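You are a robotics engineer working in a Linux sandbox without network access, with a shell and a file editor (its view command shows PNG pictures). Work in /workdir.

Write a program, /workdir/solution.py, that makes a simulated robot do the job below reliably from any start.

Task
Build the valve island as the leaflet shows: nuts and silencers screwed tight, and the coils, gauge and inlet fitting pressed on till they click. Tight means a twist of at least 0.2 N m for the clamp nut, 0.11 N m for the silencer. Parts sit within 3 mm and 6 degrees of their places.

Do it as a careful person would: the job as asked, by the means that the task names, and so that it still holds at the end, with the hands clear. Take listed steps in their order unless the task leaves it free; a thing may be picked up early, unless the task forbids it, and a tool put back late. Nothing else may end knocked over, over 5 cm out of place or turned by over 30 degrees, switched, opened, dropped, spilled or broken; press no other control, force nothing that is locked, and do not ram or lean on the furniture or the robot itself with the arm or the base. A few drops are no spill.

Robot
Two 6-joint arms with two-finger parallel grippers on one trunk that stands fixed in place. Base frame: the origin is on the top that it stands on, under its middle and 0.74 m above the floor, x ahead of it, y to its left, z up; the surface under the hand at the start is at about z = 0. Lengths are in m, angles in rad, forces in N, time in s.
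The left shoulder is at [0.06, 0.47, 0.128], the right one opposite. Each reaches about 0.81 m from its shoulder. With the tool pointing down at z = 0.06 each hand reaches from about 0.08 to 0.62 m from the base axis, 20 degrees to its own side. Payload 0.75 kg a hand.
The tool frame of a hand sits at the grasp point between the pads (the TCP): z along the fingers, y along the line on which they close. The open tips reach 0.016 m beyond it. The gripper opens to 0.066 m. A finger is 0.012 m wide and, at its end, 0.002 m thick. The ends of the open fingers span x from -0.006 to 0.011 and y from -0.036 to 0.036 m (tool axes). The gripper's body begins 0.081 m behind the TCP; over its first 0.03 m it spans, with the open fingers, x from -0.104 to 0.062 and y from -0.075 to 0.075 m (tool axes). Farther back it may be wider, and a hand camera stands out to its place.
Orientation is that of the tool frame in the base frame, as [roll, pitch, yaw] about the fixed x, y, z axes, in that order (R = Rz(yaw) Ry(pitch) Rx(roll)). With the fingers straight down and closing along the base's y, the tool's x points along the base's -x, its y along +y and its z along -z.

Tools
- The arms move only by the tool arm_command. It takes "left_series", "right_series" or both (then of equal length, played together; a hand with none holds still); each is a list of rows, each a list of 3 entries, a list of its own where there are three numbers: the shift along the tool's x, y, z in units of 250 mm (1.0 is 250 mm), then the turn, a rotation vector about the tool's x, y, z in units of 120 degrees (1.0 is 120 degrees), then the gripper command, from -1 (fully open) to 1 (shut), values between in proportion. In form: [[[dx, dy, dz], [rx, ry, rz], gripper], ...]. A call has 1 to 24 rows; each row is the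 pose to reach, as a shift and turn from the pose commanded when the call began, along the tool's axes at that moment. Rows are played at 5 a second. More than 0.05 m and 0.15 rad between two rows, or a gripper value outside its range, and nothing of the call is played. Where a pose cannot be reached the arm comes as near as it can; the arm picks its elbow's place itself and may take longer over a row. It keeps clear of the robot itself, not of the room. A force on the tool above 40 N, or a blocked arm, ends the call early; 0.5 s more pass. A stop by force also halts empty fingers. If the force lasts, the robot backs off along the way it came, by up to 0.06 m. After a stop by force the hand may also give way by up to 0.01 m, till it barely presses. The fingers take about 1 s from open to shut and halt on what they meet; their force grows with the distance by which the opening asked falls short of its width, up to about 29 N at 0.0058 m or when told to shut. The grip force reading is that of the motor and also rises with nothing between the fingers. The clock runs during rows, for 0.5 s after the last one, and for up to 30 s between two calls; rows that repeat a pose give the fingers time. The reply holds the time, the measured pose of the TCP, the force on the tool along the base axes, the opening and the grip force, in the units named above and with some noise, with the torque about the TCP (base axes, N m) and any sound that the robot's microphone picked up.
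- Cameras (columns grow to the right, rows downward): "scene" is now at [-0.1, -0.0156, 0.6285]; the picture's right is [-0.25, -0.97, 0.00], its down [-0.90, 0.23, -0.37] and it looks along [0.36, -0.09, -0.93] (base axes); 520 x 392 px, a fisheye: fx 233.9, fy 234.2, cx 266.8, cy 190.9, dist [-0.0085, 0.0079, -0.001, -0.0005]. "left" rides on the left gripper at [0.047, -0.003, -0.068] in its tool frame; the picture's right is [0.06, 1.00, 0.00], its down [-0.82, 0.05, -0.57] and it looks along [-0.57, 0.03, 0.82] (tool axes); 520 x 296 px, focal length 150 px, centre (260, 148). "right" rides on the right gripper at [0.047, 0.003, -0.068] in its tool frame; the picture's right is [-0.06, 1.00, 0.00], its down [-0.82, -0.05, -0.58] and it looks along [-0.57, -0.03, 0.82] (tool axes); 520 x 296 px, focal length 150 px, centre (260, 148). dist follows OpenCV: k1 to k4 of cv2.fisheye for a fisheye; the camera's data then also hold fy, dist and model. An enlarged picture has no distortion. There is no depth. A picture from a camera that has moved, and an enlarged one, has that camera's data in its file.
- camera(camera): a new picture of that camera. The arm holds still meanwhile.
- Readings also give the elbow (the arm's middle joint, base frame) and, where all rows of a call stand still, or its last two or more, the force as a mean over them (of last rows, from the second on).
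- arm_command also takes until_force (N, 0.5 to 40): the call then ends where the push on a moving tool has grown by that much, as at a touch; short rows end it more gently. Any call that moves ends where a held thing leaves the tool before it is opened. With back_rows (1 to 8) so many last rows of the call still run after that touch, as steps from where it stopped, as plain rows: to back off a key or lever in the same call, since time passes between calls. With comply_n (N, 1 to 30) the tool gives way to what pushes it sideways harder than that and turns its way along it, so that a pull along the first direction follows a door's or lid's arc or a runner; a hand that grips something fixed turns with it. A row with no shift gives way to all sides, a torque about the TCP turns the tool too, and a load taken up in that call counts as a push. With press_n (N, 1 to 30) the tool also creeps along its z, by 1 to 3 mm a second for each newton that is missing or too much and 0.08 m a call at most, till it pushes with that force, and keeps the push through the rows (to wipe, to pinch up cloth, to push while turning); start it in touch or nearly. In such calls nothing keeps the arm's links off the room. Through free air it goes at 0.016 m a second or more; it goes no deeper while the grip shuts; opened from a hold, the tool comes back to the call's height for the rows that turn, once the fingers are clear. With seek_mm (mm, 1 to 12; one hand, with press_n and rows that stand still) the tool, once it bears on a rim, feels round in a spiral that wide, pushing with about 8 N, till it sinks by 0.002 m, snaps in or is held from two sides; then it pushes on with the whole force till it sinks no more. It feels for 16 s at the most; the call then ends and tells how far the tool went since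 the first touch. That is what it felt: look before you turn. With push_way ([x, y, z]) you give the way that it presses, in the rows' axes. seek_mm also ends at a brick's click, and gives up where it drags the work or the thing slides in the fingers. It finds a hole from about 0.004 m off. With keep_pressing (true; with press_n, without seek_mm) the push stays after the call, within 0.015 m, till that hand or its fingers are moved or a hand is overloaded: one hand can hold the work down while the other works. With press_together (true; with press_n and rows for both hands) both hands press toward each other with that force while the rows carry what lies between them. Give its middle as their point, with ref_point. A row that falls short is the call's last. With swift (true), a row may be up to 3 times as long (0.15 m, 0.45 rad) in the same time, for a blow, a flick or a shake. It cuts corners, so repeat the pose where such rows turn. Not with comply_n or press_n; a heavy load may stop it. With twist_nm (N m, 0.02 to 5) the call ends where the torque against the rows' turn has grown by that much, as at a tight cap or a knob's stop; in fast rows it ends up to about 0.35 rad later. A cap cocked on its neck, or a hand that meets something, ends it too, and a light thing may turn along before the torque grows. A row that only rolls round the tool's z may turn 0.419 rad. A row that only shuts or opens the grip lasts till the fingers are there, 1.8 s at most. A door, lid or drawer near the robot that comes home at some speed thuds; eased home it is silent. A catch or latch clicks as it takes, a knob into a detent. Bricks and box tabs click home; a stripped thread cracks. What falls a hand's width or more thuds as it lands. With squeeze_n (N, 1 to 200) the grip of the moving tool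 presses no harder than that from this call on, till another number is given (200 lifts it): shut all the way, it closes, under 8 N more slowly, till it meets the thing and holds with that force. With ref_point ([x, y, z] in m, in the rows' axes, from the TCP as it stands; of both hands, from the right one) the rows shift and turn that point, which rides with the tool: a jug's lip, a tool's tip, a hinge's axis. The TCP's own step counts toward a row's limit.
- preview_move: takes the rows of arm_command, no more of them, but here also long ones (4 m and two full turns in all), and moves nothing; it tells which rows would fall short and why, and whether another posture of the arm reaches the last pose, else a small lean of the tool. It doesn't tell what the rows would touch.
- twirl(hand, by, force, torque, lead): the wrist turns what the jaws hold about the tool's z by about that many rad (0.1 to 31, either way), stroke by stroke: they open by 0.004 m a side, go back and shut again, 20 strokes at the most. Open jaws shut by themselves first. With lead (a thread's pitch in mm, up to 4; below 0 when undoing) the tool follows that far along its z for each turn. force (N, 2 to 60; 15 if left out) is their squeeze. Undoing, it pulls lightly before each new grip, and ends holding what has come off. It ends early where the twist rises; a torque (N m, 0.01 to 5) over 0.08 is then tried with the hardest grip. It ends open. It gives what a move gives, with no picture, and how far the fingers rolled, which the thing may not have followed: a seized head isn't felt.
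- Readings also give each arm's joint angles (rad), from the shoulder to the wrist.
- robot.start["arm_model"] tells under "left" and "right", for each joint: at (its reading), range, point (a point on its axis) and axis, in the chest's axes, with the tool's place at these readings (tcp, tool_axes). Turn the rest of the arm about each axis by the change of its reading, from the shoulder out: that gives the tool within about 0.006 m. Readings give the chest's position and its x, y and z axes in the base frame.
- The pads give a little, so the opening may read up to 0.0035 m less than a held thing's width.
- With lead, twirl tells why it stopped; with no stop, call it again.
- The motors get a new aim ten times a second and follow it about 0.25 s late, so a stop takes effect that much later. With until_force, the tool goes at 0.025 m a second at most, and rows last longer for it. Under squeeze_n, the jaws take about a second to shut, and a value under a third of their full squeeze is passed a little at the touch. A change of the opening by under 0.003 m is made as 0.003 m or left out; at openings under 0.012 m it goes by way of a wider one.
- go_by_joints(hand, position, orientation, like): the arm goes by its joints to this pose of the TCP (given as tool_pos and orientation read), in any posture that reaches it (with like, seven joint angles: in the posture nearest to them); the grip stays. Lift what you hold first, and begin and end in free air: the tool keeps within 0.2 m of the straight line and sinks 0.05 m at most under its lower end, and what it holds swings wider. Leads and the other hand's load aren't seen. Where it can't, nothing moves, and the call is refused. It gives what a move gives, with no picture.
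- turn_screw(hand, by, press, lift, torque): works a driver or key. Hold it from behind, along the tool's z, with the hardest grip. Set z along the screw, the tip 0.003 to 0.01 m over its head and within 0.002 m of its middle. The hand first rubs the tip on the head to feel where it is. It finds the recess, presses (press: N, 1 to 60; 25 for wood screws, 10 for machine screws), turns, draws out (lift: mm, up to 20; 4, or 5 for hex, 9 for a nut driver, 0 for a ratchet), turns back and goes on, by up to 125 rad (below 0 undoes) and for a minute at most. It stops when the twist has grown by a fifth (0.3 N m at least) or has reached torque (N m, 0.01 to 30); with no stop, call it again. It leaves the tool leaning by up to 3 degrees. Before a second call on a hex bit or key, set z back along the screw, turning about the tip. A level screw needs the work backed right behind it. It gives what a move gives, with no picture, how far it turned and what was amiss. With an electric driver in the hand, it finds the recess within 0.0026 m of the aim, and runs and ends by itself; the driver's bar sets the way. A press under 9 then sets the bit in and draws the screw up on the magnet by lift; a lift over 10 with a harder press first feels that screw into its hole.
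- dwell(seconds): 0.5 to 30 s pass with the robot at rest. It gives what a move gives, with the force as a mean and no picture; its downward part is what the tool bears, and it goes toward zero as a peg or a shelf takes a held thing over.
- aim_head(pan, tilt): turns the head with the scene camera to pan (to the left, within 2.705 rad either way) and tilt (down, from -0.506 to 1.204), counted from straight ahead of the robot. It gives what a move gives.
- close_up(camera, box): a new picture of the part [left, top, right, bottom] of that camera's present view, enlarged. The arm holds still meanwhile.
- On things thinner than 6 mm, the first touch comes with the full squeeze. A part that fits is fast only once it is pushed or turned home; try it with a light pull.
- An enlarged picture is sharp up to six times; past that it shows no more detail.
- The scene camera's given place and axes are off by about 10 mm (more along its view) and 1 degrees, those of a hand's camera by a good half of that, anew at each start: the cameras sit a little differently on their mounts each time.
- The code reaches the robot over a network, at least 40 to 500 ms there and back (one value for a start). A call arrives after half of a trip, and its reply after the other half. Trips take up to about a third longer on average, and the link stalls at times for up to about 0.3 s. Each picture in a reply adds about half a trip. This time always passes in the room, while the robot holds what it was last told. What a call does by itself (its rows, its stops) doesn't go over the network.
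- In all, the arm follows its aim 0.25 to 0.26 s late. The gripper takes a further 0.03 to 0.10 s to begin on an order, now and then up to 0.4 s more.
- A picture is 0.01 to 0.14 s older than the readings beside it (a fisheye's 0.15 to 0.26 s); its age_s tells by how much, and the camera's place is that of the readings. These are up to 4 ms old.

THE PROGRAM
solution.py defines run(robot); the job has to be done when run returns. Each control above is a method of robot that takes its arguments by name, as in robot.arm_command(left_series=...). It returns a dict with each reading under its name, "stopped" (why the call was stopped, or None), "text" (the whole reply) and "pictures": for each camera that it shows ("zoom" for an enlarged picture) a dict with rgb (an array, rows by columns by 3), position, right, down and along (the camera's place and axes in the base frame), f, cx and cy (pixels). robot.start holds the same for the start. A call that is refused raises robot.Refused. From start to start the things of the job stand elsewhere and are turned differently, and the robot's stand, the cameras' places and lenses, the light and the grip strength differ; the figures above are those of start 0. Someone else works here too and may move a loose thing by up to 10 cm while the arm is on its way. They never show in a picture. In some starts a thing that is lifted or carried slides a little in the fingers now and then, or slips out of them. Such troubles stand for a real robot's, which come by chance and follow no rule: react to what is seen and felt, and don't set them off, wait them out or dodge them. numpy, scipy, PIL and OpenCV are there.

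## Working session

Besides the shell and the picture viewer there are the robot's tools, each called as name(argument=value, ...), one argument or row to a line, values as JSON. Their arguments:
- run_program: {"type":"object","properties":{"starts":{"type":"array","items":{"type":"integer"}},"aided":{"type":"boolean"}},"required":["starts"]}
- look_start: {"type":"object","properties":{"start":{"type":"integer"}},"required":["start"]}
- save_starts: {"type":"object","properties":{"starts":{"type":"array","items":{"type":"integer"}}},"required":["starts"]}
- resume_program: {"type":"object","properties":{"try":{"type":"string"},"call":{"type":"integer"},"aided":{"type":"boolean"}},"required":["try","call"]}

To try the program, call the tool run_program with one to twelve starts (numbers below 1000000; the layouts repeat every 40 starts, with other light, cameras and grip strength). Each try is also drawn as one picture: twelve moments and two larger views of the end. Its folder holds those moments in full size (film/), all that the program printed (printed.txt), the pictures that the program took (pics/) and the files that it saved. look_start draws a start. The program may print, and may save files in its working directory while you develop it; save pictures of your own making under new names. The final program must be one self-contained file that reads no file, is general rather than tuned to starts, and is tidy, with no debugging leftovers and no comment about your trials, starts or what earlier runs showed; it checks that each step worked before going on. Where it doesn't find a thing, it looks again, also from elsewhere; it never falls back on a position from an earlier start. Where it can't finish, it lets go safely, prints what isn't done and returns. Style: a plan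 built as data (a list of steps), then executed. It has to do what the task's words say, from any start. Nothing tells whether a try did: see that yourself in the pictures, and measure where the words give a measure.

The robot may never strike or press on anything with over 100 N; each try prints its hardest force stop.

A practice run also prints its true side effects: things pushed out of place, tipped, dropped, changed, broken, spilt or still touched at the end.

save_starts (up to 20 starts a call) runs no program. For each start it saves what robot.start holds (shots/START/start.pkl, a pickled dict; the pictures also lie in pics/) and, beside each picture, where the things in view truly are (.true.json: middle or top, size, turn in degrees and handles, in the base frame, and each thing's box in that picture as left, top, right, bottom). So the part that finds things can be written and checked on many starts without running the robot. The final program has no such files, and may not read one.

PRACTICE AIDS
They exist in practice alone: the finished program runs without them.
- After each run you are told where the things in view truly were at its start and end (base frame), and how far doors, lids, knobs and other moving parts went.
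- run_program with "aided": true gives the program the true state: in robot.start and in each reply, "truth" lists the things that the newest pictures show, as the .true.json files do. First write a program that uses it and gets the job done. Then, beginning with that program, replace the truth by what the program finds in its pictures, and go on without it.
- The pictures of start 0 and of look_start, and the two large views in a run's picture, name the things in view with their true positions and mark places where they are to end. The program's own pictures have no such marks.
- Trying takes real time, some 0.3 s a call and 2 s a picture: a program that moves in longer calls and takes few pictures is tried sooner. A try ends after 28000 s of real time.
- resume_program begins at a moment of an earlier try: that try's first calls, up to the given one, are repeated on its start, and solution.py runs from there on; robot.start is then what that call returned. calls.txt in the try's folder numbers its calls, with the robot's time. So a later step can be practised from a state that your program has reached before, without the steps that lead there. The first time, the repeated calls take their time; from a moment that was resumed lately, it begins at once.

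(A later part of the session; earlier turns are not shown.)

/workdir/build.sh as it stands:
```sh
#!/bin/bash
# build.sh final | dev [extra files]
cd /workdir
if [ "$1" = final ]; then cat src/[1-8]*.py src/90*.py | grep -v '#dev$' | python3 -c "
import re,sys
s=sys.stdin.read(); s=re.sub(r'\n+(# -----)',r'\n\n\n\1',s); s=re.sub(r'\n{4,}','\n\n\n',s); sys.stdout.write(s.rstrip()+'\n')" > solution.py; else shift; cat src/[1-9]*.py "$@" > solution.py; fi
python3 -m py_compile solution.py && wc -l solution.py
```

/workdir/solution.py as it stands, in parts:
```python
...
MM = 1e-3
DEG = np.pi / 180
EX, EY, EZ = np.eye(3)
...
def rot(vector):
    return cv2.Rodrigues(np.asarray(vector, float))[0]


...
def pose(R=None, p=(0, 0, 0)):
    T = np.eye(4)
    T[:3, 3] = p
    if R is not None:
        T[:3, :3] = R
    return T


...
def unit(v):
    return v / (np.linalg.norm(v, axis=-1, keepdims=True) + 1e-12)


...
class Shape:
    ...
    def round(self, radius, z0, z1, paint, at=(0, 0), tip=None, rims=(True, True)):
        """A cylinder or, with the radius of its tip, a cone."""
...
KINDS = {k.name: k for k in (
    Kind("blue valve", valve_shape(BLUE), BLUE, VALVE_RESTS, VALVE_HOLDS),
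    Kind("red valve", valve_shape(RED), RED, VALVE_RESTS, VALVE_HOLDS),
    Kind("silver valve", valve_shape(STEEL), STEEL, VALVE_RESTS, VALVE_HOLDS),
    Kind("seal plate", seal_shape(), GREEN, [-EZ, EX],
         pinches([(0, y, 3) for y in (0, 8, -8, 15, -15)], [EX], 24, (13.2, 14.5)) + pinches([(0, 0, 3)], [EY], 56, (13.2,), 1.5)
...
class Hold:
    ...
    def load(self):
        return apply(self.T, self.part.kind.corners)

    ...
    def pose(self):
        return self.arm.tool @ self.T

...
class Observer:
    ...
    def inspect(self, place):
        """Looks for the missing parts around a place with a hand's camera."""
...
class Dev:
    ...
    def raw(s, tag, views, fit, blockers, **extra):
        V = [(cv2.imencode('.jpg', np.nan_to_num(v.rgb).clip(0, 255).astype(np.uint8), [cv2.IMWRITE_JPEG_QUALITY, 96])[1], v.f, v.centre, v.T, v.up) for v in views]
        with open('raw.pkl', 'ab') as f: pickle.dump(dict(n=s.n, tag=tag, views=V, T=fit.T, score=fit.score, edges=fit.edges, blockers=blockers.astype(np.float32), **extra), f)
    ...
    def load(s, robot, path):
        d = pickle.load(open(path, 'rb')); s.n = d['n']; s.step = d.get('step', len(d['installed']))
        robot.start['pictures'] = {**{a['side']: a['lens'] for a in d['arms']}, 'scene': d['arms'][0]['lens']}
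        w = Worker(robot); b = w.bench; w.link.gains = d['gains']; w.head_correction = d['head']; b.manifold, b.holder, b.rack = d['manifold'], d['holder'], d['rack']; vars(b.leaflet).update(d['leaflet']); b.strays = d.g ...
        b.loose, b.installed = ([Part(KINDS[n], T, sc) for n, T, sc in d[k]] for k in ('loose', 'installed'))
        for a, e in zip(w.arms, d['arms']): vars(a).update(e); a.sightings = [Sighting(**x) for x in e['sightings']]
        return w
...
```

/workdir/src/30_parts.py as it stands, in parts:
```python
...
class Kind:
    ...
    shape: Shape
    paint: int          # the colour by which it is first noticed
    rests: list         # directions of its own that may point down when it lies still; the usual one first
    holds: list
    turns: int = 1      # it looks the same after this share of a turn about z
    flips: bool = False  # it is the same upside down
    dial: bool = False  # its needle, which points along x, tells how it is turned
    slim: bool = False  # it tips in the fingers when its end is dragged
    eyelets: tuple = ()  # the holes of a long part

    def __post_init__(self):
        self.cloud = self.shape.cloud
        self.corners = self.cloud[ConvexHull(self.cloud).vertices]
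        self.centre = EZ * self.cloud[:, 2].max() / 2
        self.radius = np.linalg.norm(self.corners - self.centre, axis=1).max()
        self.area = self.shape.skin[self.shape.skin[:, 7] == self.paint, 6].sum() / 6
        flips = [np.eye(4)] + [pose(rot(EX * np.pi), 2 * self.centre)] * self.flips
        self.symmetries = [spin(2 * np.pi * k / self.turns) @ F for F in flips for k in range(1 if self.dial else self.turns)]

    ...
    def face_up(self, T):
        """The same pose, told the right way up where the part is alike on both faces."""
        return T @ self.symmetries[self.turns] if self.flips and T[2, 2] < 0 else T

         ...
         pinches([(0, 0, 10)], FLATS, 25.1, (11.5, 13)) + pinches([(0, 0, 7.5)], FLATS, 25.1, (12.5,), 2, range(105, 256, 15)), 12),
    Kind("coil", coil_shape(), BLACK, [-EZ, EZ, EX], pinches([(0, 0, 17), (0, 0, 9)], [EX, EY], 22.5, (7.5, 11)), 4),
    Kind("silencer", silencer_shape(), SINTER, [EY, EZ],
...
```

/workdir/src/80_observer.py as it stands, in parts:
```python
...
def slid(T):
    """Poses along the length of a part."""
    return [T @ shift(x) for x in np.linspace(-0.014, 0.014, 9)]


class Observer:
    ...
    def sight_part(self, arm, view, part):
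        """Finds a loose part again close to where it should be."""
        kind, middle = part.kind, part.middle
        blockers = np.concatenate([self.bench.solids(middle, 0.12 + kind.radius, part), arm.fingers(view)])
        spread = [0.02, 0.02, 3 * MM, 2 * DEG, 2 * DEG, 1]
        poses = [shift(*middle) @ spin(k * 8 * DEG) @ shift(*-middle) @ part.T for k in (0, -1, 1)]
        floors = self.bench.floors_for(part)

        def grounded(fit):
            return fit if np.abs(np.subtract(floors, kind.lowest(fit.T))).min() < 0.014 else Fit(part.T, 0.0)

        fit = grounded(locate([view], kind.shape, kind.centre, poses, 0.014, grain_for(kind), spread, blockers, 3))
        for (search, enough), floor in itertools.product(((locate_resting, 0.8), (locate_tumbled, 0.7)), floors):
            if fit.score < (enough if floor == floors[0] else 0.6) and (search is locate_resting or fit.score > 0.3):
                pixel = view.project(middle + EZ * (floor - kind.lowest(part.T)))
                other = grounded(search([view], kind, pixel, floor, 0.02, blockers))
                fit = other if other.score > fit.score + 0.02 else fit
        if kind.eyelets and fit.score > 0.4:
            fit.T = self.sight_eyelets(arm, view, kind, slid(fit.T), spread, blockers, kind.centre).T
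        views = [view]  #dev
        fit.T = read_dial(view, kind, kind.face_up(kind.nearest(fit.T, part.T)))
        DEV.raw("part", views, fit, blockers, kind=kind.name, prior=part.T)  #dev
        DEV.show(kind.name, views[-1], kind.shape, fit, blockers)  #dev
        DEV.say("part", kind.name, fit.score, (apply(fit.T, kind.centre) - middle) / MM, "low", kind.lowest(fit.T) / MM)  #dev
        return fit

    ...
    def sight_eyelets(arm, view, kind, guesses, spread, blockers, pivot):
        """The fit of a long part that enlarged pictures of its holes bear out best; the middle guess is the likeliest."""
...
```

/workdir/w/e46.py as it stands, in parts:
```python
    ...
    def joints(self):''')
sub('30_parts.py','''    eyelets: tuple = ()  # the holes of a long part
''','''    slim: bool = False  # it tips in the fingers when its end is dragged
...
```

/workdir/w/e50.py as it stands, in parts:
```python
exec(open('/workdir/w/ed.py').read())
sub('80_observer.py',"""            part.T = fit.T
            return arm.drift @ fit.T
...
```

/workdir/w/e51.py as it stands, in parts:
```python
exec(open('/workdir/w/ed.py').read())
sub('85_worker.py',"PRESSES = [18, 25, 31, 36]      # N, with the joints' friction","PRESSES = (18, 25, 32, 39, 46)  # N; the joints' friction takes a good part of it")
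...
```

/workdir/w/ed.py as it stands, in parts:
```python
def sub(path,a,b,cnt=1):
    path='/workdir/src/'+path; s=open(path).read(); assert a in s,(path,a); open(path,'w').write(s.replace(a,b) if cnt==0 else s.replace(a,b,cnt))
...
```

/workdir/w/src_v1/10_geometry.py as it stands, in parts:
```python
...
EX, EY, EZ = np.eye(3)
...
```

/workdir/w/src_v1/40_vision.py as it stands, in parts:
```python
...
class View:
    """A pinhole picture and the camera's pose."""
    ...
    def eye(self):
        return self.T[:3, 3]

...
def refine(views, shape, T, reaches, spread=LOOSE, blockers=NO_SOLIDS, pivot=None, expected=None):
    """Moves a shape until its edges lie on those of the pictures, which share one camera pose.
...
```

View /workdir/w/c.png

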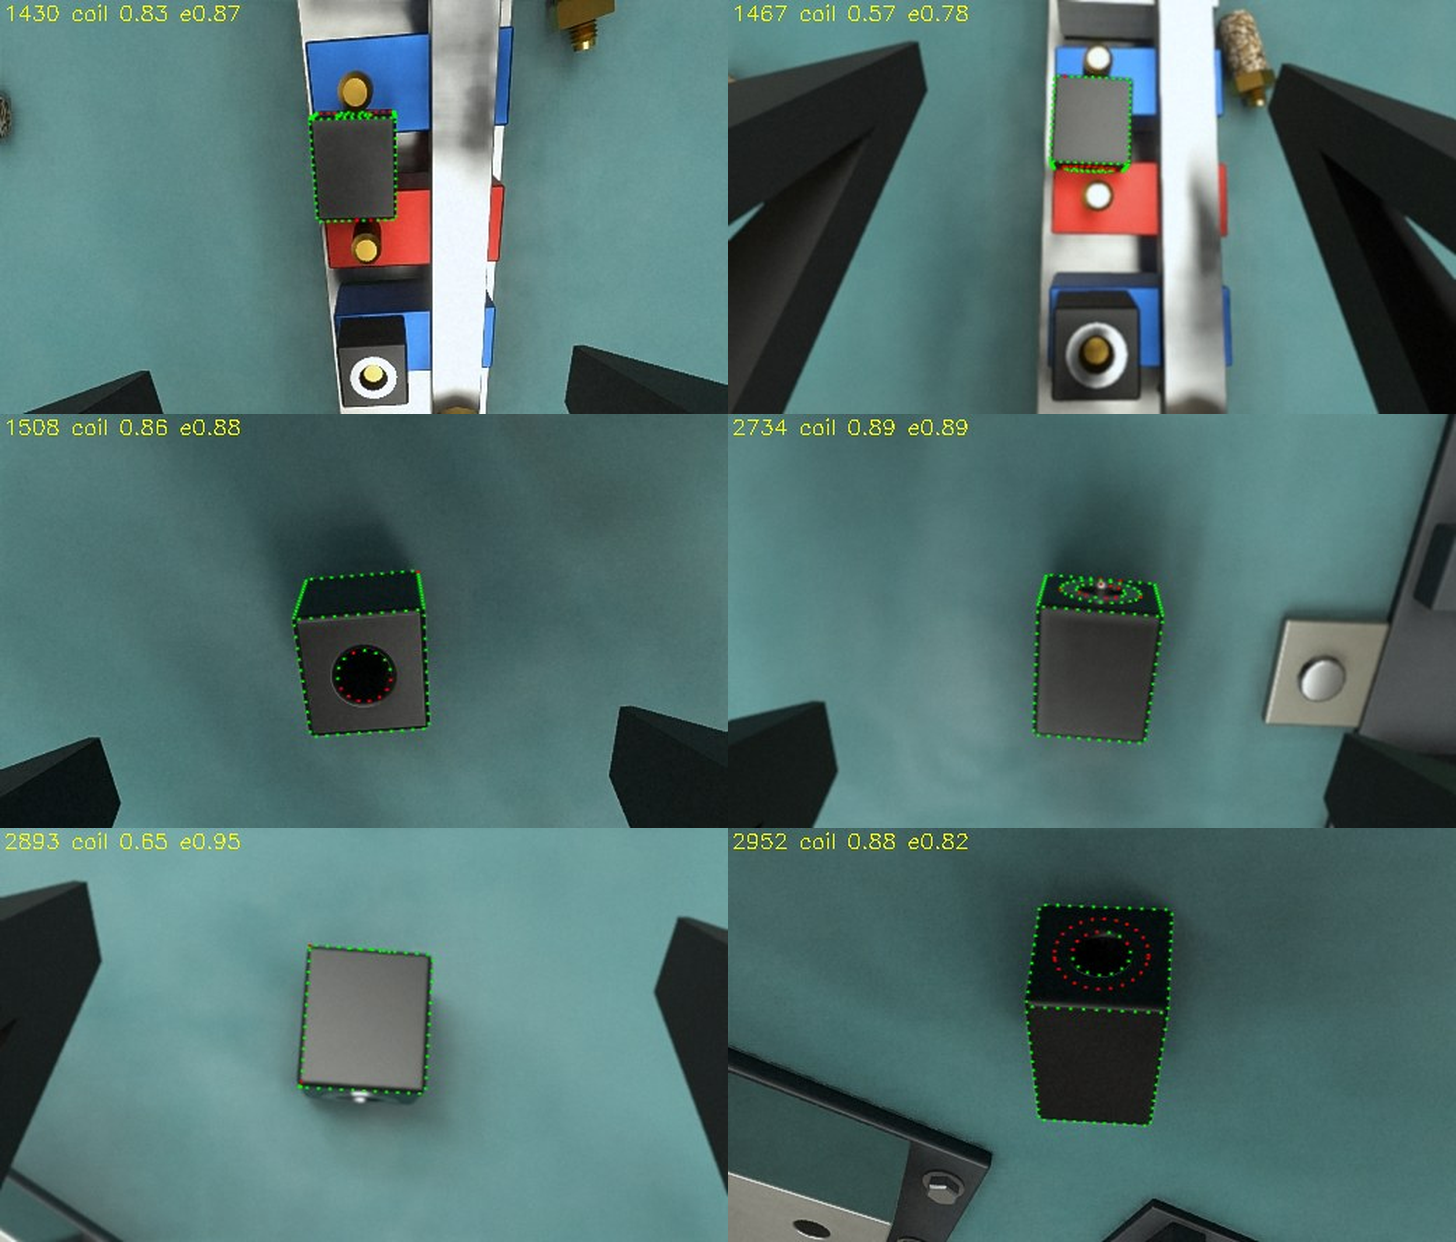

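```bash
cd /workdir; sed -n 1,260p src/85_worker.py
```

```text
# ---------------------------------------------------------------- handling parts

MOST_TRIES = 14
PITCH = 1.0 * MM
PRESSES = (18, 25, 32, 39, 46)  # N; the joints' friction takes a good part of it
SWAYS = np.array([1.2, 1.8, 2.6, 3.5]) * MM
STROKE_END = 2.7        # the last joint turns this far to either side when screwing


def carry_on(actions):
    """Does each action, whatever becomes of the ones before."""
    for action in actions:
        try:
            action()
        except TROUBLES as trouble:
            print(trouble)
            DEV.say("carry_on", trouble if isinstance(trouble, Setback) else "CRASH " + traceback.format_exc())  #dev


class Worker(Observer):
    """Carries out the steps of the plan."""

    def __init__(self, robot):
        super().__init__(robot)
        self.hold = self.current = self.view = None
        self.attempt, self.banned = None, []    # the (arm, tool pose) that is being tried, and those that have failed
        self.last_seen, self.lost = np.array([0.3, 0, 0]), False
        self.misses = 0     # tries in a row at taking up a part

    def install(self, step):
        """Brings a part to its seat, by way of new holds where needed; tells whether it is installed."""
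        self.banned, self.current = [], self.bench.take_back(step) if step.again else None
        self.link.clicked = False
        for _ in range(MOST_TRIES):
            self.attempt = None
            try:
                if self.hold is None:
                    self.fetch(step)
                if self.deliver(step):
                    return True
            except TROUBLES as trouble:
                print(f"{step.part}: {trouble}")
                DEV.say("SETBACK", trouble if isinstance(trouble, Setback) else "CRASH " + traceback.format_exc())  #dev
                self.recover(step)
        return False

    def recover(self, step):
        """Lets go of a part that is fast or has slipped and looks where it is, and lifts the hands off."""
        hold, actions = self.hold, []
        if self.attempt is not None and (hold is None or hold.kept):
            self.banned.append(self.attempt)
        if hold is not None and (hold.part.fast or not hold.kept):
            actions = [self.release, functools.partial(self.review, hold.arm, hold.part, step)]
        carry_on(actions + [functools.partial(self.lift_off, arm) for arm in self.arms])

    def lift_off(self, arm):
        if self.hold is None and arm.opening < 0.005:
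            arm.set_grip(0.02)
        if arm.tool[2, 3] < TRAVEL_HEIGHT and self.hold is not None and self.hold.arm is arm:
            self.draw_off(arm.over(arm.tool, 0.04))
        elif arm.tool[2, 3] < TRAVEL_HEIGHT:
            arm.line(arm.over(arm.tool, 0.04), 0.3, free=False)

    def review(self, arm, part, step):
        """Looks at a part that has left the hand at its seat; one that has left it elsewhere counts as lost."""
        arm.set_grip(FULL_OPENING)
        away = norm(part.middle - apply(self.bench.manifold @ step.T, part.kind.centre))
        if away > step.slide * MM + 0.035 or self.sight_loose(arm, part, step) is None:
            raise self.lose(part)

    def lose(self, part):
        self.bench.loose.remove(part)
        self.bench.refuted += [(part.kind, part.noticed)] * (part.noticed is not None)
        self.last_seen, self.lost, self.attempt, self.misses = part.middle, True, None, 0
        return Setback(f"the {part.kind.name} is not where it was")

    def stand_down(self):
        """Puts a part that is still in a hand back where it was taken up, and moves the hands clear."""
        def put_back():
            if not self.hold.part.fast:
                self.travel(self.hold.arm, self.goal_for(shift(z=0.03) @ self.former_spot().T), self.hold.load)
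                self.put_down(self.former_spot())

        carry_on([put_back, self.release] * (self.hold is not None) + [functools.partial(self.park, arm) for arm in self.arms])

    # -- picking up

    def fetch(self, step):
        if self.lost or not any(part.kind is step.kind for part in self.bench.loose):
            self.lost = False
            self.search(step.kind, self.last_seen)
        rightward = self.bench.manifold[:3, 0]
        parts = sorted((p for p in self.bench.loose if p.kind is step.kind), key=lambda p: (p is not self.current, p.middle @ rightward))
        parts = [part for part in parts if part.fast] or [part for part in parts if part.on_manifold] or parts
        if not parts:
            raise Setback(f"no {step.part} is to be found")
        for part in parts:
            try:
                hop = plan_hop(self.arms, self.bench, part, step, self.banned)
            except Setback:
                continue
            self.current, self.last_seen, self.misses = part, part.middle, self.misses + 1
            if self.misses <= 3 or not self.drag(part, step):
                return self.pick(part, *self.approach(part, step, hop))
            break
        else:
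            if not any(self.drag(part, step) for part in parts):
                for part in parts:
                    self.doubt(part)
        if self.hold is None:
            raise Setback(f"no hand could take the {step.part} where it lay")

    def doubt(self, part):
        """Forgets a part unless a close look finds it again."""
        self.bench.loose.remove(part)
        self.inspect(part.middle * (1, 1, 0))
        if not any(p.kind is part.kind and norm(p.middle - part.middle) < 0.03 for p in self.bench.loose):
            self.bench.refuted.append((part.kind, part.middle))

    def drag(self, part, step):
        """Drags a part into the open, or pinches it to carry it there; tells whether there was a way to try that."""
        choice = None if part.fast else plan_drag(self.arms, self.bench, part, self.banned)
        if choice is None:
            return False
        (arm, T, opening, way), middle, self.misses = choice, part.middle, 0
        self.attempt, self.current, arm.grip = (arm, T), part, FULL_OPENING
        self.travel(arm, arm.over(T, LOOK_HEIGHT))
        seen = self.sight_loose(arm, part, step)
        if seen is None:
            raise self.lose(part)
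        goal = shift(*(apply(seen, part.kind.centre) - middle)) @ T
        if norm(part.middle - middle) > 0.01:
            self.attempt = None
        elif arm.may_descend(shift(*(3 * MM * arm.outward(goal)[0])) @ goal, LOOK_HEIGHT, opening):
            if opening > DRAG_OPENING:
                opening = Surroundings(self.bench, part).widest(shift(*(part.middle - middle)) @ T, opening, (5, 3, 0))
            arm.set_grip(opening)
            arm.line(arm.over(goal, 0.022), 0.3, hold=1)
            arm.settle(arm.over(goal, 0.022), FINGERTIPS, across=MM, along=3 * MM, yaw=3 * DEG, tries=2)
            arm.line(goal, 0.15, hold=1, free=False)
            start = arm.tool
            if way[2]:
                self.pinch(arm, part, seen, way)
                return True
            if (self.pull if opening > DRAG_OPENING else self.wipe)(arm, way):
                part.T, self.attempt = shift(*(arm.tool - start)[:2, 3]) @ part.T, None
            DEV.say("dragged", (arm.tool - start)[:3, 3] / MM, arm.force, arm.opening / MM, self.attempt is None)  #dev
            arm.line(arm.over(arm.tool, 0.04), 0.3, free=False)
        return True

    def pinch(self, arm, part, seen, way):
        """Shuts the fingers on a part as it lies, to set it down at the end of a way."""
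        opening, held = arm.opening, inv(arm.tool) @ seen
        arm.set_grip(0.0)
        DEV.say("pinched", opening / MM, arm.opening / MM, arm.force)  #dev
        if arm.opening < 3 * MM:
            arm.set_grip(opening)
            raise Setback(f"the fingers did not close on the {part.kind.name}")
        part.T = shift(*way) @ part.T
        self.take(Hold(arm, part, held, arm.opening, Spot(part.T), part.T @ inv(held)))

    @staticmethod
    def pull(arm, way):
        """Shuts the fingers, moves them along the bench and opens them; tells whether they held something."""
        arm.set_grip(0.0)
        arm.line(shift(*(way + EZ * 2 * MM)) @ arm.tool, 0.15, hold=1, free=False)
        held = arm.opening > 4 * MM
        arm.set_grip(arm.opening + 0.012)
        return held

    @staticmethod
    def wipe(arm, way):
        """Presses the fingertips on what is under them and moves them along the bench; tells whether they stayed on it."""
        height, aims = arm.tool[2, 3], [shift(*(way * share)) @ arm.aim for share in np.linspace(-0.5, 1.15, 24).clip(0)]
        arm.play(aims, press_n=8, push_way=arm.downward)
        return arm.tool[2, 3] > height - 0.009

    def approach(self, part, step, hop):
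        """Brings a hand over the part and looks; returns the plan and the tool pose for the grasp."""
        for look in range(4):
            arm, T = self.attempt = hop.arm, part.T @ hop.grasp
            arm.grip = FULL_OPENING
            self.travel(arm, arm.over(T, LOOK_HEIGHT))
            seen = self.sight_loose(arm, part, step)
            if seen is None:
                raise self.lose(part)
            hop = plan_hop(self.arms, self.bench, part, step, self.banned, hop)
            distance, angle = gap(arm.over(seen @ hop.grasp, LOOK_HEIGHT), arm.tool)
            if hop.arm is arm and distance < 0.03 and angle < 25 * DEG:
                self.attempt = arm, part.T @ hop.grasp
                return hop, seen @ hop.grasp
            self.banned += [self.attempt] * (look > 0)
        raise Setback(f"no steady view of the {part.kind.name}")

    def pick(self, part, hop, T):
        arm, name = hop.arm, part.kind.name
        arm.grip = Surroundings(self.bench, part).widest(part.T @ hop.grasp, hop.width, (9, 7, 5, 4, 3))
        high, low = arm.over(T, 0.045), arm.over(T, 0.022)
        arm.run(arm.straight(arm.tool, high) + arm.straight(high, low)[1:], 0.4, hold=1)
        arm.settle(low, across=0.8 * MM, along=3 * MM, yaw=1.5 * DEG, tries=1)
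        arm.line(T, 0.2, hold=1)
        DEV.say("at grasp", DEV.mmdeg(inv(T) @ arm.tool), arm.force)  #dev
        if not -1.5 * MM < (arm.tool - T)[2, 3] < 1.2 * MM and arm.force[2] < 12:
            arm.line(T, 0.1, hold=1)
            DEV.say("at grasp", DEV.mmdeg(inv(T) @ arm.tool), arm.force)  #dev
        if (arm.tool - T)[2, 3] > 4.5 * MM:
            raise Setback(f"the fingers did not get down beside the {name}")
        held = inv(arm.tool) @ T @ inv(hop.grasp)
        arm.set_grip(0.0)
        DEV.say("gripped", arm.opening / MM, hop.width / MM, self.link.readings[arm.side + "_gripper_force"])  #dev
        if not -4.5 * MM < arm.opening - hop.width < 3.5 * MM:
            arm.set_grip(max(arm.opening, hop.width) + 0.008)
            raise Setback(f"the fingers did not close on the {name}")
        held[1, 3] = inv(hop.grasp)[1, 3]
        self.take(Hold(arm, part, held, hop.width, hop.spot, arm.tool))

    def take(self, hold):
        self.bench.loose.remove(hold.part)
        self.hold, hold.part.noticed, self.attempt, self.misses = hold, None, None, 0

    # -- bringing

    def deliver(self, step):
        """Takes the held part to its seat or to a place for a new hold; tells whether it is installed."""
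        hold, spot = self.hold, self.hold.spot
        if spot is not None and spot.final and (hold.part.fast or self.stands_in(spot, step) and self.may_turn(spot, step)):
            seat = self.turn_in_place(spot, step)
        else:
            spot = self.carry(step)
            seat = self.insert(spot, step) if spot.slide else self.put_down(spot)
        if spot.final:
            getattr(self, step.finish)(spot, step, seat)
            self.confirm(hold.arm, hold.part, step)
        else:
            self.release()
            hold.part.T = hold.part.T if spot.slide else spot.T
        return spot.final

    def goal_for(self, T):
        """The tool pose that gives the held part this pose."""
        return T @ inv(self.hold.T)

    def check_hold(self):
        if not self.hold.kept:
            raise Setback(f"the {self.hold.part.kind.name} has slipped out of the fingers")

    def carry(self, step):
        """Brings the held part over its spot; where it has shifted in the fingers, over one that suits the new hold."""
        hold, arm = self.hold, self.hold.arm
        for _ in range(3):
            spot, before, hold.spot = hold.spot or self.next_spot(step), hold.T, None
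            self.attempt = arm, self.goal_for(spot.T)
            self.travel(arm, self.goal_for(shift(z=spot.slide + 0.02) @ spot.T), hold.load)
            self.check_hold()
            self.view = self.look_at_load(spot)
            distance, angle = gap(self.goal_for(spot.T), spot.T @ inv(before))
            slant = np.arccos(np.clip(-hold.T[2, 2], -1, 1))
            if distance < 6 * MM and angle < 8 * DEG and slant < MOST_SLANT[step.finish if spot.final else None]:
```

```bash
cd /workdir; grep -n "^def \|^class " src/40_vision.py; sed -n '/^def judge/,/^def /p;/^def refine/,/^def /p;/^def locate_resting/,/^def locate_tumbled/p' src/40_vision.py; cat src/95_dev.py
```

```text
8:def ramp(x, zero, one):
12:def chroma(rgb):
18:def colour_gains(rgb):
28:class View:
137:def camera_pose(picture):
142:def visible(shape, T, view, blockers=NO_SOLIDS, most=None):
154:def trace(view, T, edges):
164:def match_edges(view, T, edges, reach):
191:class Fit:
199:def refine(views, shape, T, reaches, spread=LOOSE, blockers=NO_SOLIDS, pivot=None, expected=None):
241:def judge(view, T, edges, skin, middle):
257:def sweep(view, shape, poses, middle, reach, grain, blockers=NO_SOLIDS, best=5):
286:def locate(views, shape, pivot, poses, reach, grain, spread=ON_SUPPORT, blockers=NO_SOLIDS, best=5, finest=0.6, level=EZ):
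303:def resting_poses(kind, view, pixel, floor, grain, rests):
316:def grain_for(kind):
320:def locate_resting(views, kind, pixel, floor, reach, blockers, finest=0.6):
332:def locate_tumbled(views, kind, pixel, floor, reach, blockers, finest=0.6):
351:def search_island(view, shape, expected, blockers):
376:def read_dial(view, kind, T):
def refine(views, shape, T, reaches, spread=LOOSE, blockers=NO_SOLIDS, pivot=None, expected=None):
    """Moves a shape until its edges lie on those of the pictures, which share one camera pose.

    reaches are search widths in mm; spread tells how far the pose may stray from the expected one,
    along and about the axes in which the camera's pose is given; pivot is a point of the shape.
    """
    pivot = shape.edge[:, :3].mean(0) if pivot is None else pivot
    expected = T if expected is None else expected
    stiffness, information = np.diag(1 / np.asarray(spread) ** 2), np.zeros((6, 6))
    if shape.rolls:
        across = np.eye(3) - np.outer(T[:3, 2], T[:3, 2])
        stiffness[3:, 3:] = across @ stiffness[3:, 3:] @ across + 20 * np.eye(3)
    for stage, reach in enumerate(reaches):
        if stage in (0, 2):
            edges, skin = visible(shape, T, views[0], blockers)
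        matches, middle = [], apply(T, pivot)
        for view in views:
            view = view.coarse(middle, reach * MM / 3.5)
            scale = view.scale(middle) * MM
            matches.append((view, max(1.5, reach * scale), np.hypot(0.4, 0.12 * scale), match_edges(view, T, edges, max(1.5, reach * scale))))
        for tightness in (0.6, 0.45, 0.33):
            middle = apply(T, pivot)
            information, pull = np.zeros((6, 6)), np.zeros(6)
            for view, width, noise, (used, target, normal, _, strength) in matches:
                points = apply(T, used[:, :3])
                local = (points - view.eye) @ view.T[:3, :3]
                depth = np.maximum(local[:, 2:], 5e-3)
                error = ((view.project(points) - target) * normal).sum(1)
                way = np.c_[normal, -(normal * local[:, :2]).sum(1) / depth[:, 0]] * view.f / depth @ view.T[:3, :3].T
                J = np.c_[way, np.cross(points - middle, way)]
                weight = strength * used[:, 9] / 6 / noise ** 2 / (1 + (error / max(1.5 * noise, tightness * width)) ** 2) ** 2
                information += J.T * weight @ J
                pull += J.T @ (weight * error)
            stray = np.r_[middle - apply(expected, pivot), rotvec(T[:3, :3] @ expected[:3, :3].T)]
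            step = -np.linalg.solve(information + stiffness, pull + stiffness @ stray)
            T = shift(*(middle + step[:3])) @ pose(rot(step[3:])) @ shift(*-middle) @ T
    fit = judge(views[-1], T, edges, skin, apply(T, pivot))
    fit.score *= 0.5 + 0.5 * ramp(fit.seen, 15, 70)
    fit.information = information
    return fit


def judge(view, T, edges, skin, middle):
def judge(view, T, edges, skin, middle):
    """How well a picture bears out a pose, by edges, by colour and by the lack of that colour all round."""
    view = view.coarse(middle, 0.35 * MM)
    slack = max(0.9, 0.45 * MM * view.scale(middle))
    used, uv, normal, offset, strength = match_edges(view, T, edges, 2 * slack)
    pixels = view.project(apply(T, skin[:, :3]))
    shown = view.shows(pixels)
    if len(used) < 8:
        return Fit(T, 0.0)
    sharp = np.average(strength * np.exp(-0.5 * (offset / slack) ** 2), weights=used[:, 9])
    colour = np.average(view.paint_at(skin[shown, 4], pixels[shown]), weights=skin[shown, 3]) if shown.any() else 0
    border = np.abs(used[:, 6:9]).sum(1) > 0
    spill = np.average(view.paint_at(used[:, 10], uv + 3 * slack * normal), weights=used[:, 9] * border + 1e-9)
    return Fit(T, 0.6 * sharp + 0.4 * colour - 0.15 * spill, sharp, used[:, 9].sum())


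def sweep(view, shape, poses, middle, reach, grain, blockers=NO_SOLIDS, best=5):
def locate_resting(views, kind, pixel, floor, reach, blockers, finest=0.6):
    """The best fit of a part near the pixel; the way it usually rests is preferred a little."""
    grain, fits = grain_for(kind), []
    for rests, handicap in ((kind.rests[:1], 0.0), (kind.rests[1:], 0.05)):
        poses = resting_poses(kind, views[0], pixel, floor, grain, rests)
        fits.append(locate(views, kind.shape, kind.centre, poses, reach, grain, ON_SUPPORT, blockers, 3, finest))
        fits[-1].score -= handicap
        if fits[0].score > 0.85:
            break
    return max(fits, key=lambda fit: fit.score)


def locate_tumbled(views, kind, pixel, floor, reach, blockers, finest=0.6):


import re, pickle, time, os, sys, traceback
from PIL import Image
np.set_printoptions(precision=2, suppress=True, linewidth=200)
class Dev:
    def __init__(s): s.n = 0; s.clock = 0; s.ims = []; s.t0 = time.time(); s.truth = []; s.calls = []; s.f = None; s.echo = False; s.c0 = time.process_time()
    def call(s, control, arguments, reply):
        s.n += 1; s.clock = reply.get('clock', s.clock)
        if reply.get('truth'): s.truth = reply['truth']
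        r = dict(reply); r['pictures'] = {k: {a: b for a, b in p.items() if a != 'rgb'} for k, p in (reply.get('pictures') or {}).items()}
        with open('calls.pkl', 'ab') as f: pickle.dump((control, arguments, r), f)
        keys = ('clock', 'left_', 'right_', 'chest', 'head')
        extra = [l for l in reply['text'].split('\n') if l.strip() and not l.startswith(keys) and 'joints allow' not in l and 'stops so far' not in l]
        if control not in ('camera', 'close_up', 'preview_move') and (extra or reply.get('stopped')): s.say('   >', control, {k: v for k, v in arguments.items() if 'series' not in k and k != 'push_way'}, re.sub('; the commanded pose[^|]*', '', ' | '.join(extra))[:300])
    def say(s, *a):
        a = [f'[{s.n} {s.clock:.0f}s]'] + [round(float(x), 2) if isinstance(x, (float, np.floating)) else x for x in a]
        if s.echo: print(*a)
        else:
            with open('log.txt', 'a') as f: print(*a, file=f)
    def true(s, name, near):
        c = [t for t in (s.truth.get('things', []) if isinstance(s.truth, dict) else s.truth) if name in t['name'] and norm(np.subtract(t['centre'], near)) < .05]
        if not c: return ''
        t = min(c, key=lambda t: norm(np.subtract(t['centre'], near))); return 'TRUE %s y%d t%d' % (np.round(np.multiply(t['centre'], 1e3)).astype(int), t['yaw'], t['tilt'])
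    def mmdeg(s, T): x = untwist(T); return np.r_[x[:3] * 1e3, x[3:] / DEG]
    def raw(s, tag, views, fit, blockers, **extra):
        V = [(cv2.imencode('.jpg', np.nan_to_num(v.rgb).clip(0, 255).astype(np.uint8), [cv2.IMWRITE_JPEG_QUALITY, 96])[1], v.f, v.centre, v.T, v.up) for v in views]
        with open('raw.pkl', 'ab') as f: pickle.dump(dict(n=s.n, tag=tag, views=V, T=fit.T, score=fit.score, edges=fit.edges, blockers=blockers.astype(np.float32), **extra), f)
    def show(s, tag, view, shape, fit, blockers=NO_SOLIDS):
        im = np.nan_to_num(view.rgb).clip(0, 255).astype(np.uint8).copy()
        edges, _ = visible(shape, fit.T, view, blockers); used, uv, n, off, st = match_edges(view, fit.T, edges, 2)
        for p, o, k in zip(view.project(apply(fit.T, used[:, :3])), off, st):
            cv2.circle(im, tuple(np.round(p * 16).astype(int).tolist()), 8, (0, 255, 0) if k > .3 and abs(o) < 1.3 else (255, 0, 0), -1, cv2.LINE_AA, 4)
        cv2.putText(im, f'{s.n} {tag} {fit.score:.2f} e{fit.edges:.2f}', (2, 14), 0, .5, (255, 255, 0))
        os.makedirs('dbg', exist_ok=True); Image.fromarray(im).save(f'dbg/{s.n:04d}_{len(s.ims):03d}_{tag.replace(" ", "_")}.jpg', quality=88); s.ims.append(tag)
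    def snap(s, tag, view):
        im = np.nan_to_num(view.rgb).clip(0, 255).astype(np.uint8).copy(); cv2.putText(im, f'{s.n} {tag}', (2, 14), 0, .5, (255, 255, 0))
        os.makedirs('dbg', exist_ok=True); Image.fromarray(im).save(f'dbg/{s.n:04d}_{len(s.ims):03d}_{tag.replace(" ", "_")}.jpg', quality=88); s.ims.append(tag)
    def keep(s, name, obj): pickle.dump(obj, open(name + '.pkl', 'wb'))
    def state(s, w):
        b = w.bench; parts = lambda ps: [(p.kind.name, p.T, p.score) for p in ps]
        return dict(n=s.n, step=getattr(s, 'step', 0), gains=w.link.gains, head=w.head_correction, manifold=b.manifold, holder=b.holder, rack=b.rack, leaflet=vars(b.leaflet), strays=b.strays, loose=parts(b.loose), installed=parts(b.installed),
                    arms=[{**{k: v for k, v in vars(a).items() if k not in ('link', 'sightings')}, 'sightings': [vars(x) for x in a.sightings]} for a in w.arms])
    def save(s, w): os.makedirs('st', exist_ok=True); s.keep(f'st/{s.n}', s.state(w)); s.say('saved', 'real', int(time.time() - s.t0), 'cpu', int(time.process_time() - s.c0))
    def load(s, robot, path):
        d = pickle.load(open(path, 'rb')); s.n = d['n']; s.step = d.get('step', len(d['installed']))
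        robot.start['pictures'] = {**{a['side']: a['lens'] for a in d['arms']}, 'scene': d['arms'][0]['lens']}
        w = Worker(robot); b = w.bench; w.link.gains = d['gains']; w.head_correction = d['head']; b.manifold, b.holder, b.rack = d['manifold'], d['holder'], d['rack']; vars(b.leaflet).update(d['leaflet']); b.strays = d.get('strays', [])
        b.loose, b.installed = ([Part(KINDS[n], T, sc) for n, T, sc in d[k]] for k in ('loose', 'installed'))
        for a, e in zip(w.arms, d['arms']): vars(a).update(e); a.sightings = [Sighting(**x) for x in e['sightings']]
        return w
DEV = Dev()
```

```bash
cd /workdir; ./build.sh final; cp solution.py w/fin.py; cat > w/flip.py <<'E'
import sys,pickle,glob
exec(open('/workdir/w/fin.py').read())
np.set_printoptions(precision=2,suppress=True)
def recs(p):
    with open(p,'rb') as f:
        while True:
            try: yield pickle.load(f)
            except EOFError: return
import inspect
print(inspect.signature(View.__init__))
for p in sorted(glob.glob('/workdir/runs/04[2-5]*/raw.pkl')+glob.glob('/workdir/runs/03*/raw.pkl')):
  for r in recs(p):
    if r['tag']=='part' and r['kind']=='coil' and r['T'][2,2]<0.8:
        v=r['views'][0]; view=View(cv2.imdecode(v[0],1).astype(np.float32),v[1],v[2],v[3],*([v[4]] if len(inspect.signature(View.__init__).parameters)>5 else []))
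        kind=KINDS['coil']; spread = [0.02, 0.02, 3 * MM, 2 * DEG, 2 * DEG, 1]
        out=[]
        for T in (r['T'], r['T']@pose(rot(EX*np.pi),2*kind.centre)):
            f=refine([view],kind.shape,T,(1.5,1,0.6),spread,r['blockers'].astype(float),kind.centre); out.append((round(f.score,2),round(f.edges,2),int(f.seen)))
        print(p.split('/')[3],r['n'],'z',r['T'][:3,2],'facing',round(r['T'][:3,2]@unit(view.eye-r['T'][:3,3]),2),out)
E
sed -n 28,50p src/40_vision.py; python3 w/flip.py
```

```text
2878 solution.py
class View:
    """A pinhole picture and the camera's pose."""

    def __init__(self, rgb, f, centre, T):
        self.rgb, self.f, self.centre, self.T = rgb, f, np.asarray(centre, float), T
        self.size = np.array(rgb.shape[1::-1])
        self.up = EZ
        self.cache = {}

    @staticmethod
    def of(picture, gains, T=None):
        rgb = picture["rgb"] * gains.astype(np.float32)
        return View(rgb, picture["f"], (picture["cx"] - 0.5, picture["cy"] - 0.5), camera_pose(picture) if T is None else T)

    def at(self, T):
        """The same picture with the camera's pose given anew."""
        view = View(self.rgb, self.f, self.centre, T)
        view.cache, view.up = self.cache, T[:3, :3] @ self.T[:3, :3].T @ self.up
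        return view

    def halved(self):
        if "half" not in self.cache:
            w, h = self.size // 2
(self, rgb, f, centre, T)
045_start110 1406 z [ 1.   -0.07  0.04] facing 0.22 [(np.float64(0.74), np.float64(0.83), 157), (np.float64(0.76), np.float64(0.82), 143)]
045_start110 1445 z [ 1.   -0.08  0.03] facing 0.78 [(np.float64(0.81), np.float64(0.77), 188), (np.float64(0.88), np.float64(0.88), 168)]
045_start110 1497 z [-0.01 -0.01 -1.  ] facing -0.94 [(np.float64(0.91), np.float64(0.9), 183), (np.float64(0.73), np.float64(0.72), 224)]
045_start110 2150 z [ 0.  0. -1.] facing -0.62 [(np.float64(0.92), np.float64(0.92), 183), (np.float64(0.77), np.float64(0.72), 222)]
045_start110 2352 z [ 0.5   0.86 -0.01] facing 0.76 [(np.float64(0.75), np.float64(0.9), 205), (np.float64(0.73), np.float64(0.88), 183)]
045_start116 1969 z [-0.01  0.99  0.16] facing -0.02 [(np.float64(0.6), np.float64(0.77), 97), (np.float64(0.55), np.float64(0.71), 107)]
045_start116 1972 z [ 0.01 -1.   -0.  ] facing 0.15 [(np.float64(0.47), np.float64(0.5), 72), (np.float64(0.5), np.float64(0.54), 78)]
045_start116 2030 z [-0.32  0.95 -0.01] facing 0.23 [(np.float64(0.8), np.float64(0.91), 115), (np.float64(0.85), np.float64(0.98), 95)]
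045_start117 1430 z [0.03 1.   0.01] facing -0.06 [(np.float64(0.87), np.float64(0.85), 183), (np.float64(0.84), np.float64(0.85), 115)]
045_start117 1467 z [0.02 1.   0.02] facing 0.28 [(np.float64(0.55), np.float64(0.76), 179), (np.float64(0.55), np.float64(0.76), 156)]
045_start117 1508 z [-0.   -0.01 -1.  ] facing -0.93 [(np.float64(0.91), np.float64(0.89), 183), (np.float64(0.75), np.float64(0.71), 223)]
045_start117 1932 z [-0.   -0.01 -1.  ] facing -0.94 [(np.float64(0.83), np.float64(0.86), 183), (np.float64(0.69), np.float64(0.72), 223)]
045_start117 2417 z [ 0.03 -0.01 -1.  ] facing -0.98 [(np.float64(0.69), np.float64(0.84), 183), (np.float64(0.58), np.float64(0.67), 225)]
045_start117 2565 z [-0.88 -0.48 -0.  ] facing 0.77 [(np.float64(0.95), np.float64(0.94), 205), (np.float64(0.88), np.float64(0.89), 183)]
045_start117 2734 z [0.04 1.   0.01] facing 0.42 [(np.float64(0.89), np.float64(0.89), 205), (np.float64(0.88), np.float64(0.88), 183)]
045_start117 2893 z [-0.86 -0.49  0.15] facing 0.04 [(np.float64(0.7), np.float64(0.95), 104), (np.float64(0.6), np.float64(0.8), 113)]
045_start117 2952 z [-0.88 -0.48  0.03] facing 0.72 [(np.float64(0.88), np.float64(0.82), 205), (np.float64(0.96), np.float64(0.95), 183)]
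045_start117 3007 z [-0.01 -0.01 -1.  ] facing -0.92 [(np.float64(0.93), np.float64(0.89), 183), (np.float64(0.76), np.float64(0.72), 223)]
045_start117 3158 z [ 0. -0. -1.] facing -0.99 [(np.float64(0.75), np.float64(0.98), 119), (np.float64(0.56), np.float64(0.7), 167)]
045_start117 3348 z [-0.86  0.51  0.02] facing 0.75 [(np.float64(0.97), np.float64(0.98), 168), (np.float64(0.88), np.float64(0.87), 150)]
045_start118 2357 z [-0.    0.99  0.16] facing -0.01 [(np.float64(0.51), np.float64(0.93), 46), (np.float64(0.53), np.float64(0.75), 69)]
045_start118 2421 z [0.94 0.33 0.  ] facing -0.35 [(np.float64(0.94), np.float64(0.94), 183), (np.float64(0.86), np.float64(0.81), 205)]
045_start118 2491 z [-1.   -0.01  0.01] facing 0.76 [(np.float64(0.97), np.float64(0.98), 177), (np.float64(0.87), np.float64(0.87), 156)]
045_start119 1157 z [-1.   -0.01  0.01] facing 0.45 [(np.float64(0.91), np.float64(0.9), 205), (np.float64(0.88), np.float64(0.87), 183)]
045_start119 1216 z [-0.86 -0.5  -0.  ] facing 0.81 [(np.float64(0.95), np.float64(0.97), 205), (np.float64(0.88), np.float64(0.91), 183)]
```

```bash
cd /workdir; python3 - <<'E'
exec(open('/workdir/w/ed.py').read())
sub('30_parts.py','''    eyelets: tuple = ()  # the holes of a long part
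''','''    capped: bool = False  # only a ring on its top tells its two ends apart
    eyelets: tuple = ()  # the holes of a long part
''')
sub('30_parts.py','''        flips = [np.eye(4)] + [pose(rot(EX * np.pi), 2 * self.centre)] * self.flips
''','''        self.upturn = pose(rot(EX * np.pi), 2 * self.centre)
        flips = [np.eye(4)] + [self.upturn] * self.flips
''')
sub('30_parts.py','''        return T @ self.symmetries[self.turns] if self.flips and T[2, 2] < 0 else T''','''        return T @ self.upturn if self.flips and T[2, 2] < 0 else T''')
sub('30_parts.py','''[EX, EY], 22.5, (7.5, 11)), 4),''','''[EX, EY], 22.5, (7.5, 11)), 4, capped=True),''')
sub('80_observer.py','''        if kind.eyelets and fit.score > 0.4:
            fit.T = self.sight_eyelets(arm, view, kind, slid(fit.T), spread, blockers, kind.centre).T
''','''        if kind.eyelets and fit.score > 0.4:
            fit.T = self.sight_eyelets(arm, view, kind, slid(fit.T), spread, blockers, kind.centre).T
        if kind.capped and fit.score > 0.4 and abs(fit.T[2, 2]) < 0.7 and abs(fit.T[:3, 2] @ unit(view.eye - middle)) > 0.5:
            other = refine([view], kind.shape, fit.T @ kind.upturn, (1.5, 1, 0.6), spread, blockers, kind.centre)
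            fit = other if other.edges > fit.edges + 0.04 else fit
''')
E
./build.sh final; python3 w/unused.py; grep -n "symmetries\[" src/*.py
```

```text
2883 solution.py
unused def __post_init__ 485
unused def lay 2741
unused def press 2754
unused def screw 2795
unused const _ 519
undefined set()
longest line 149
```

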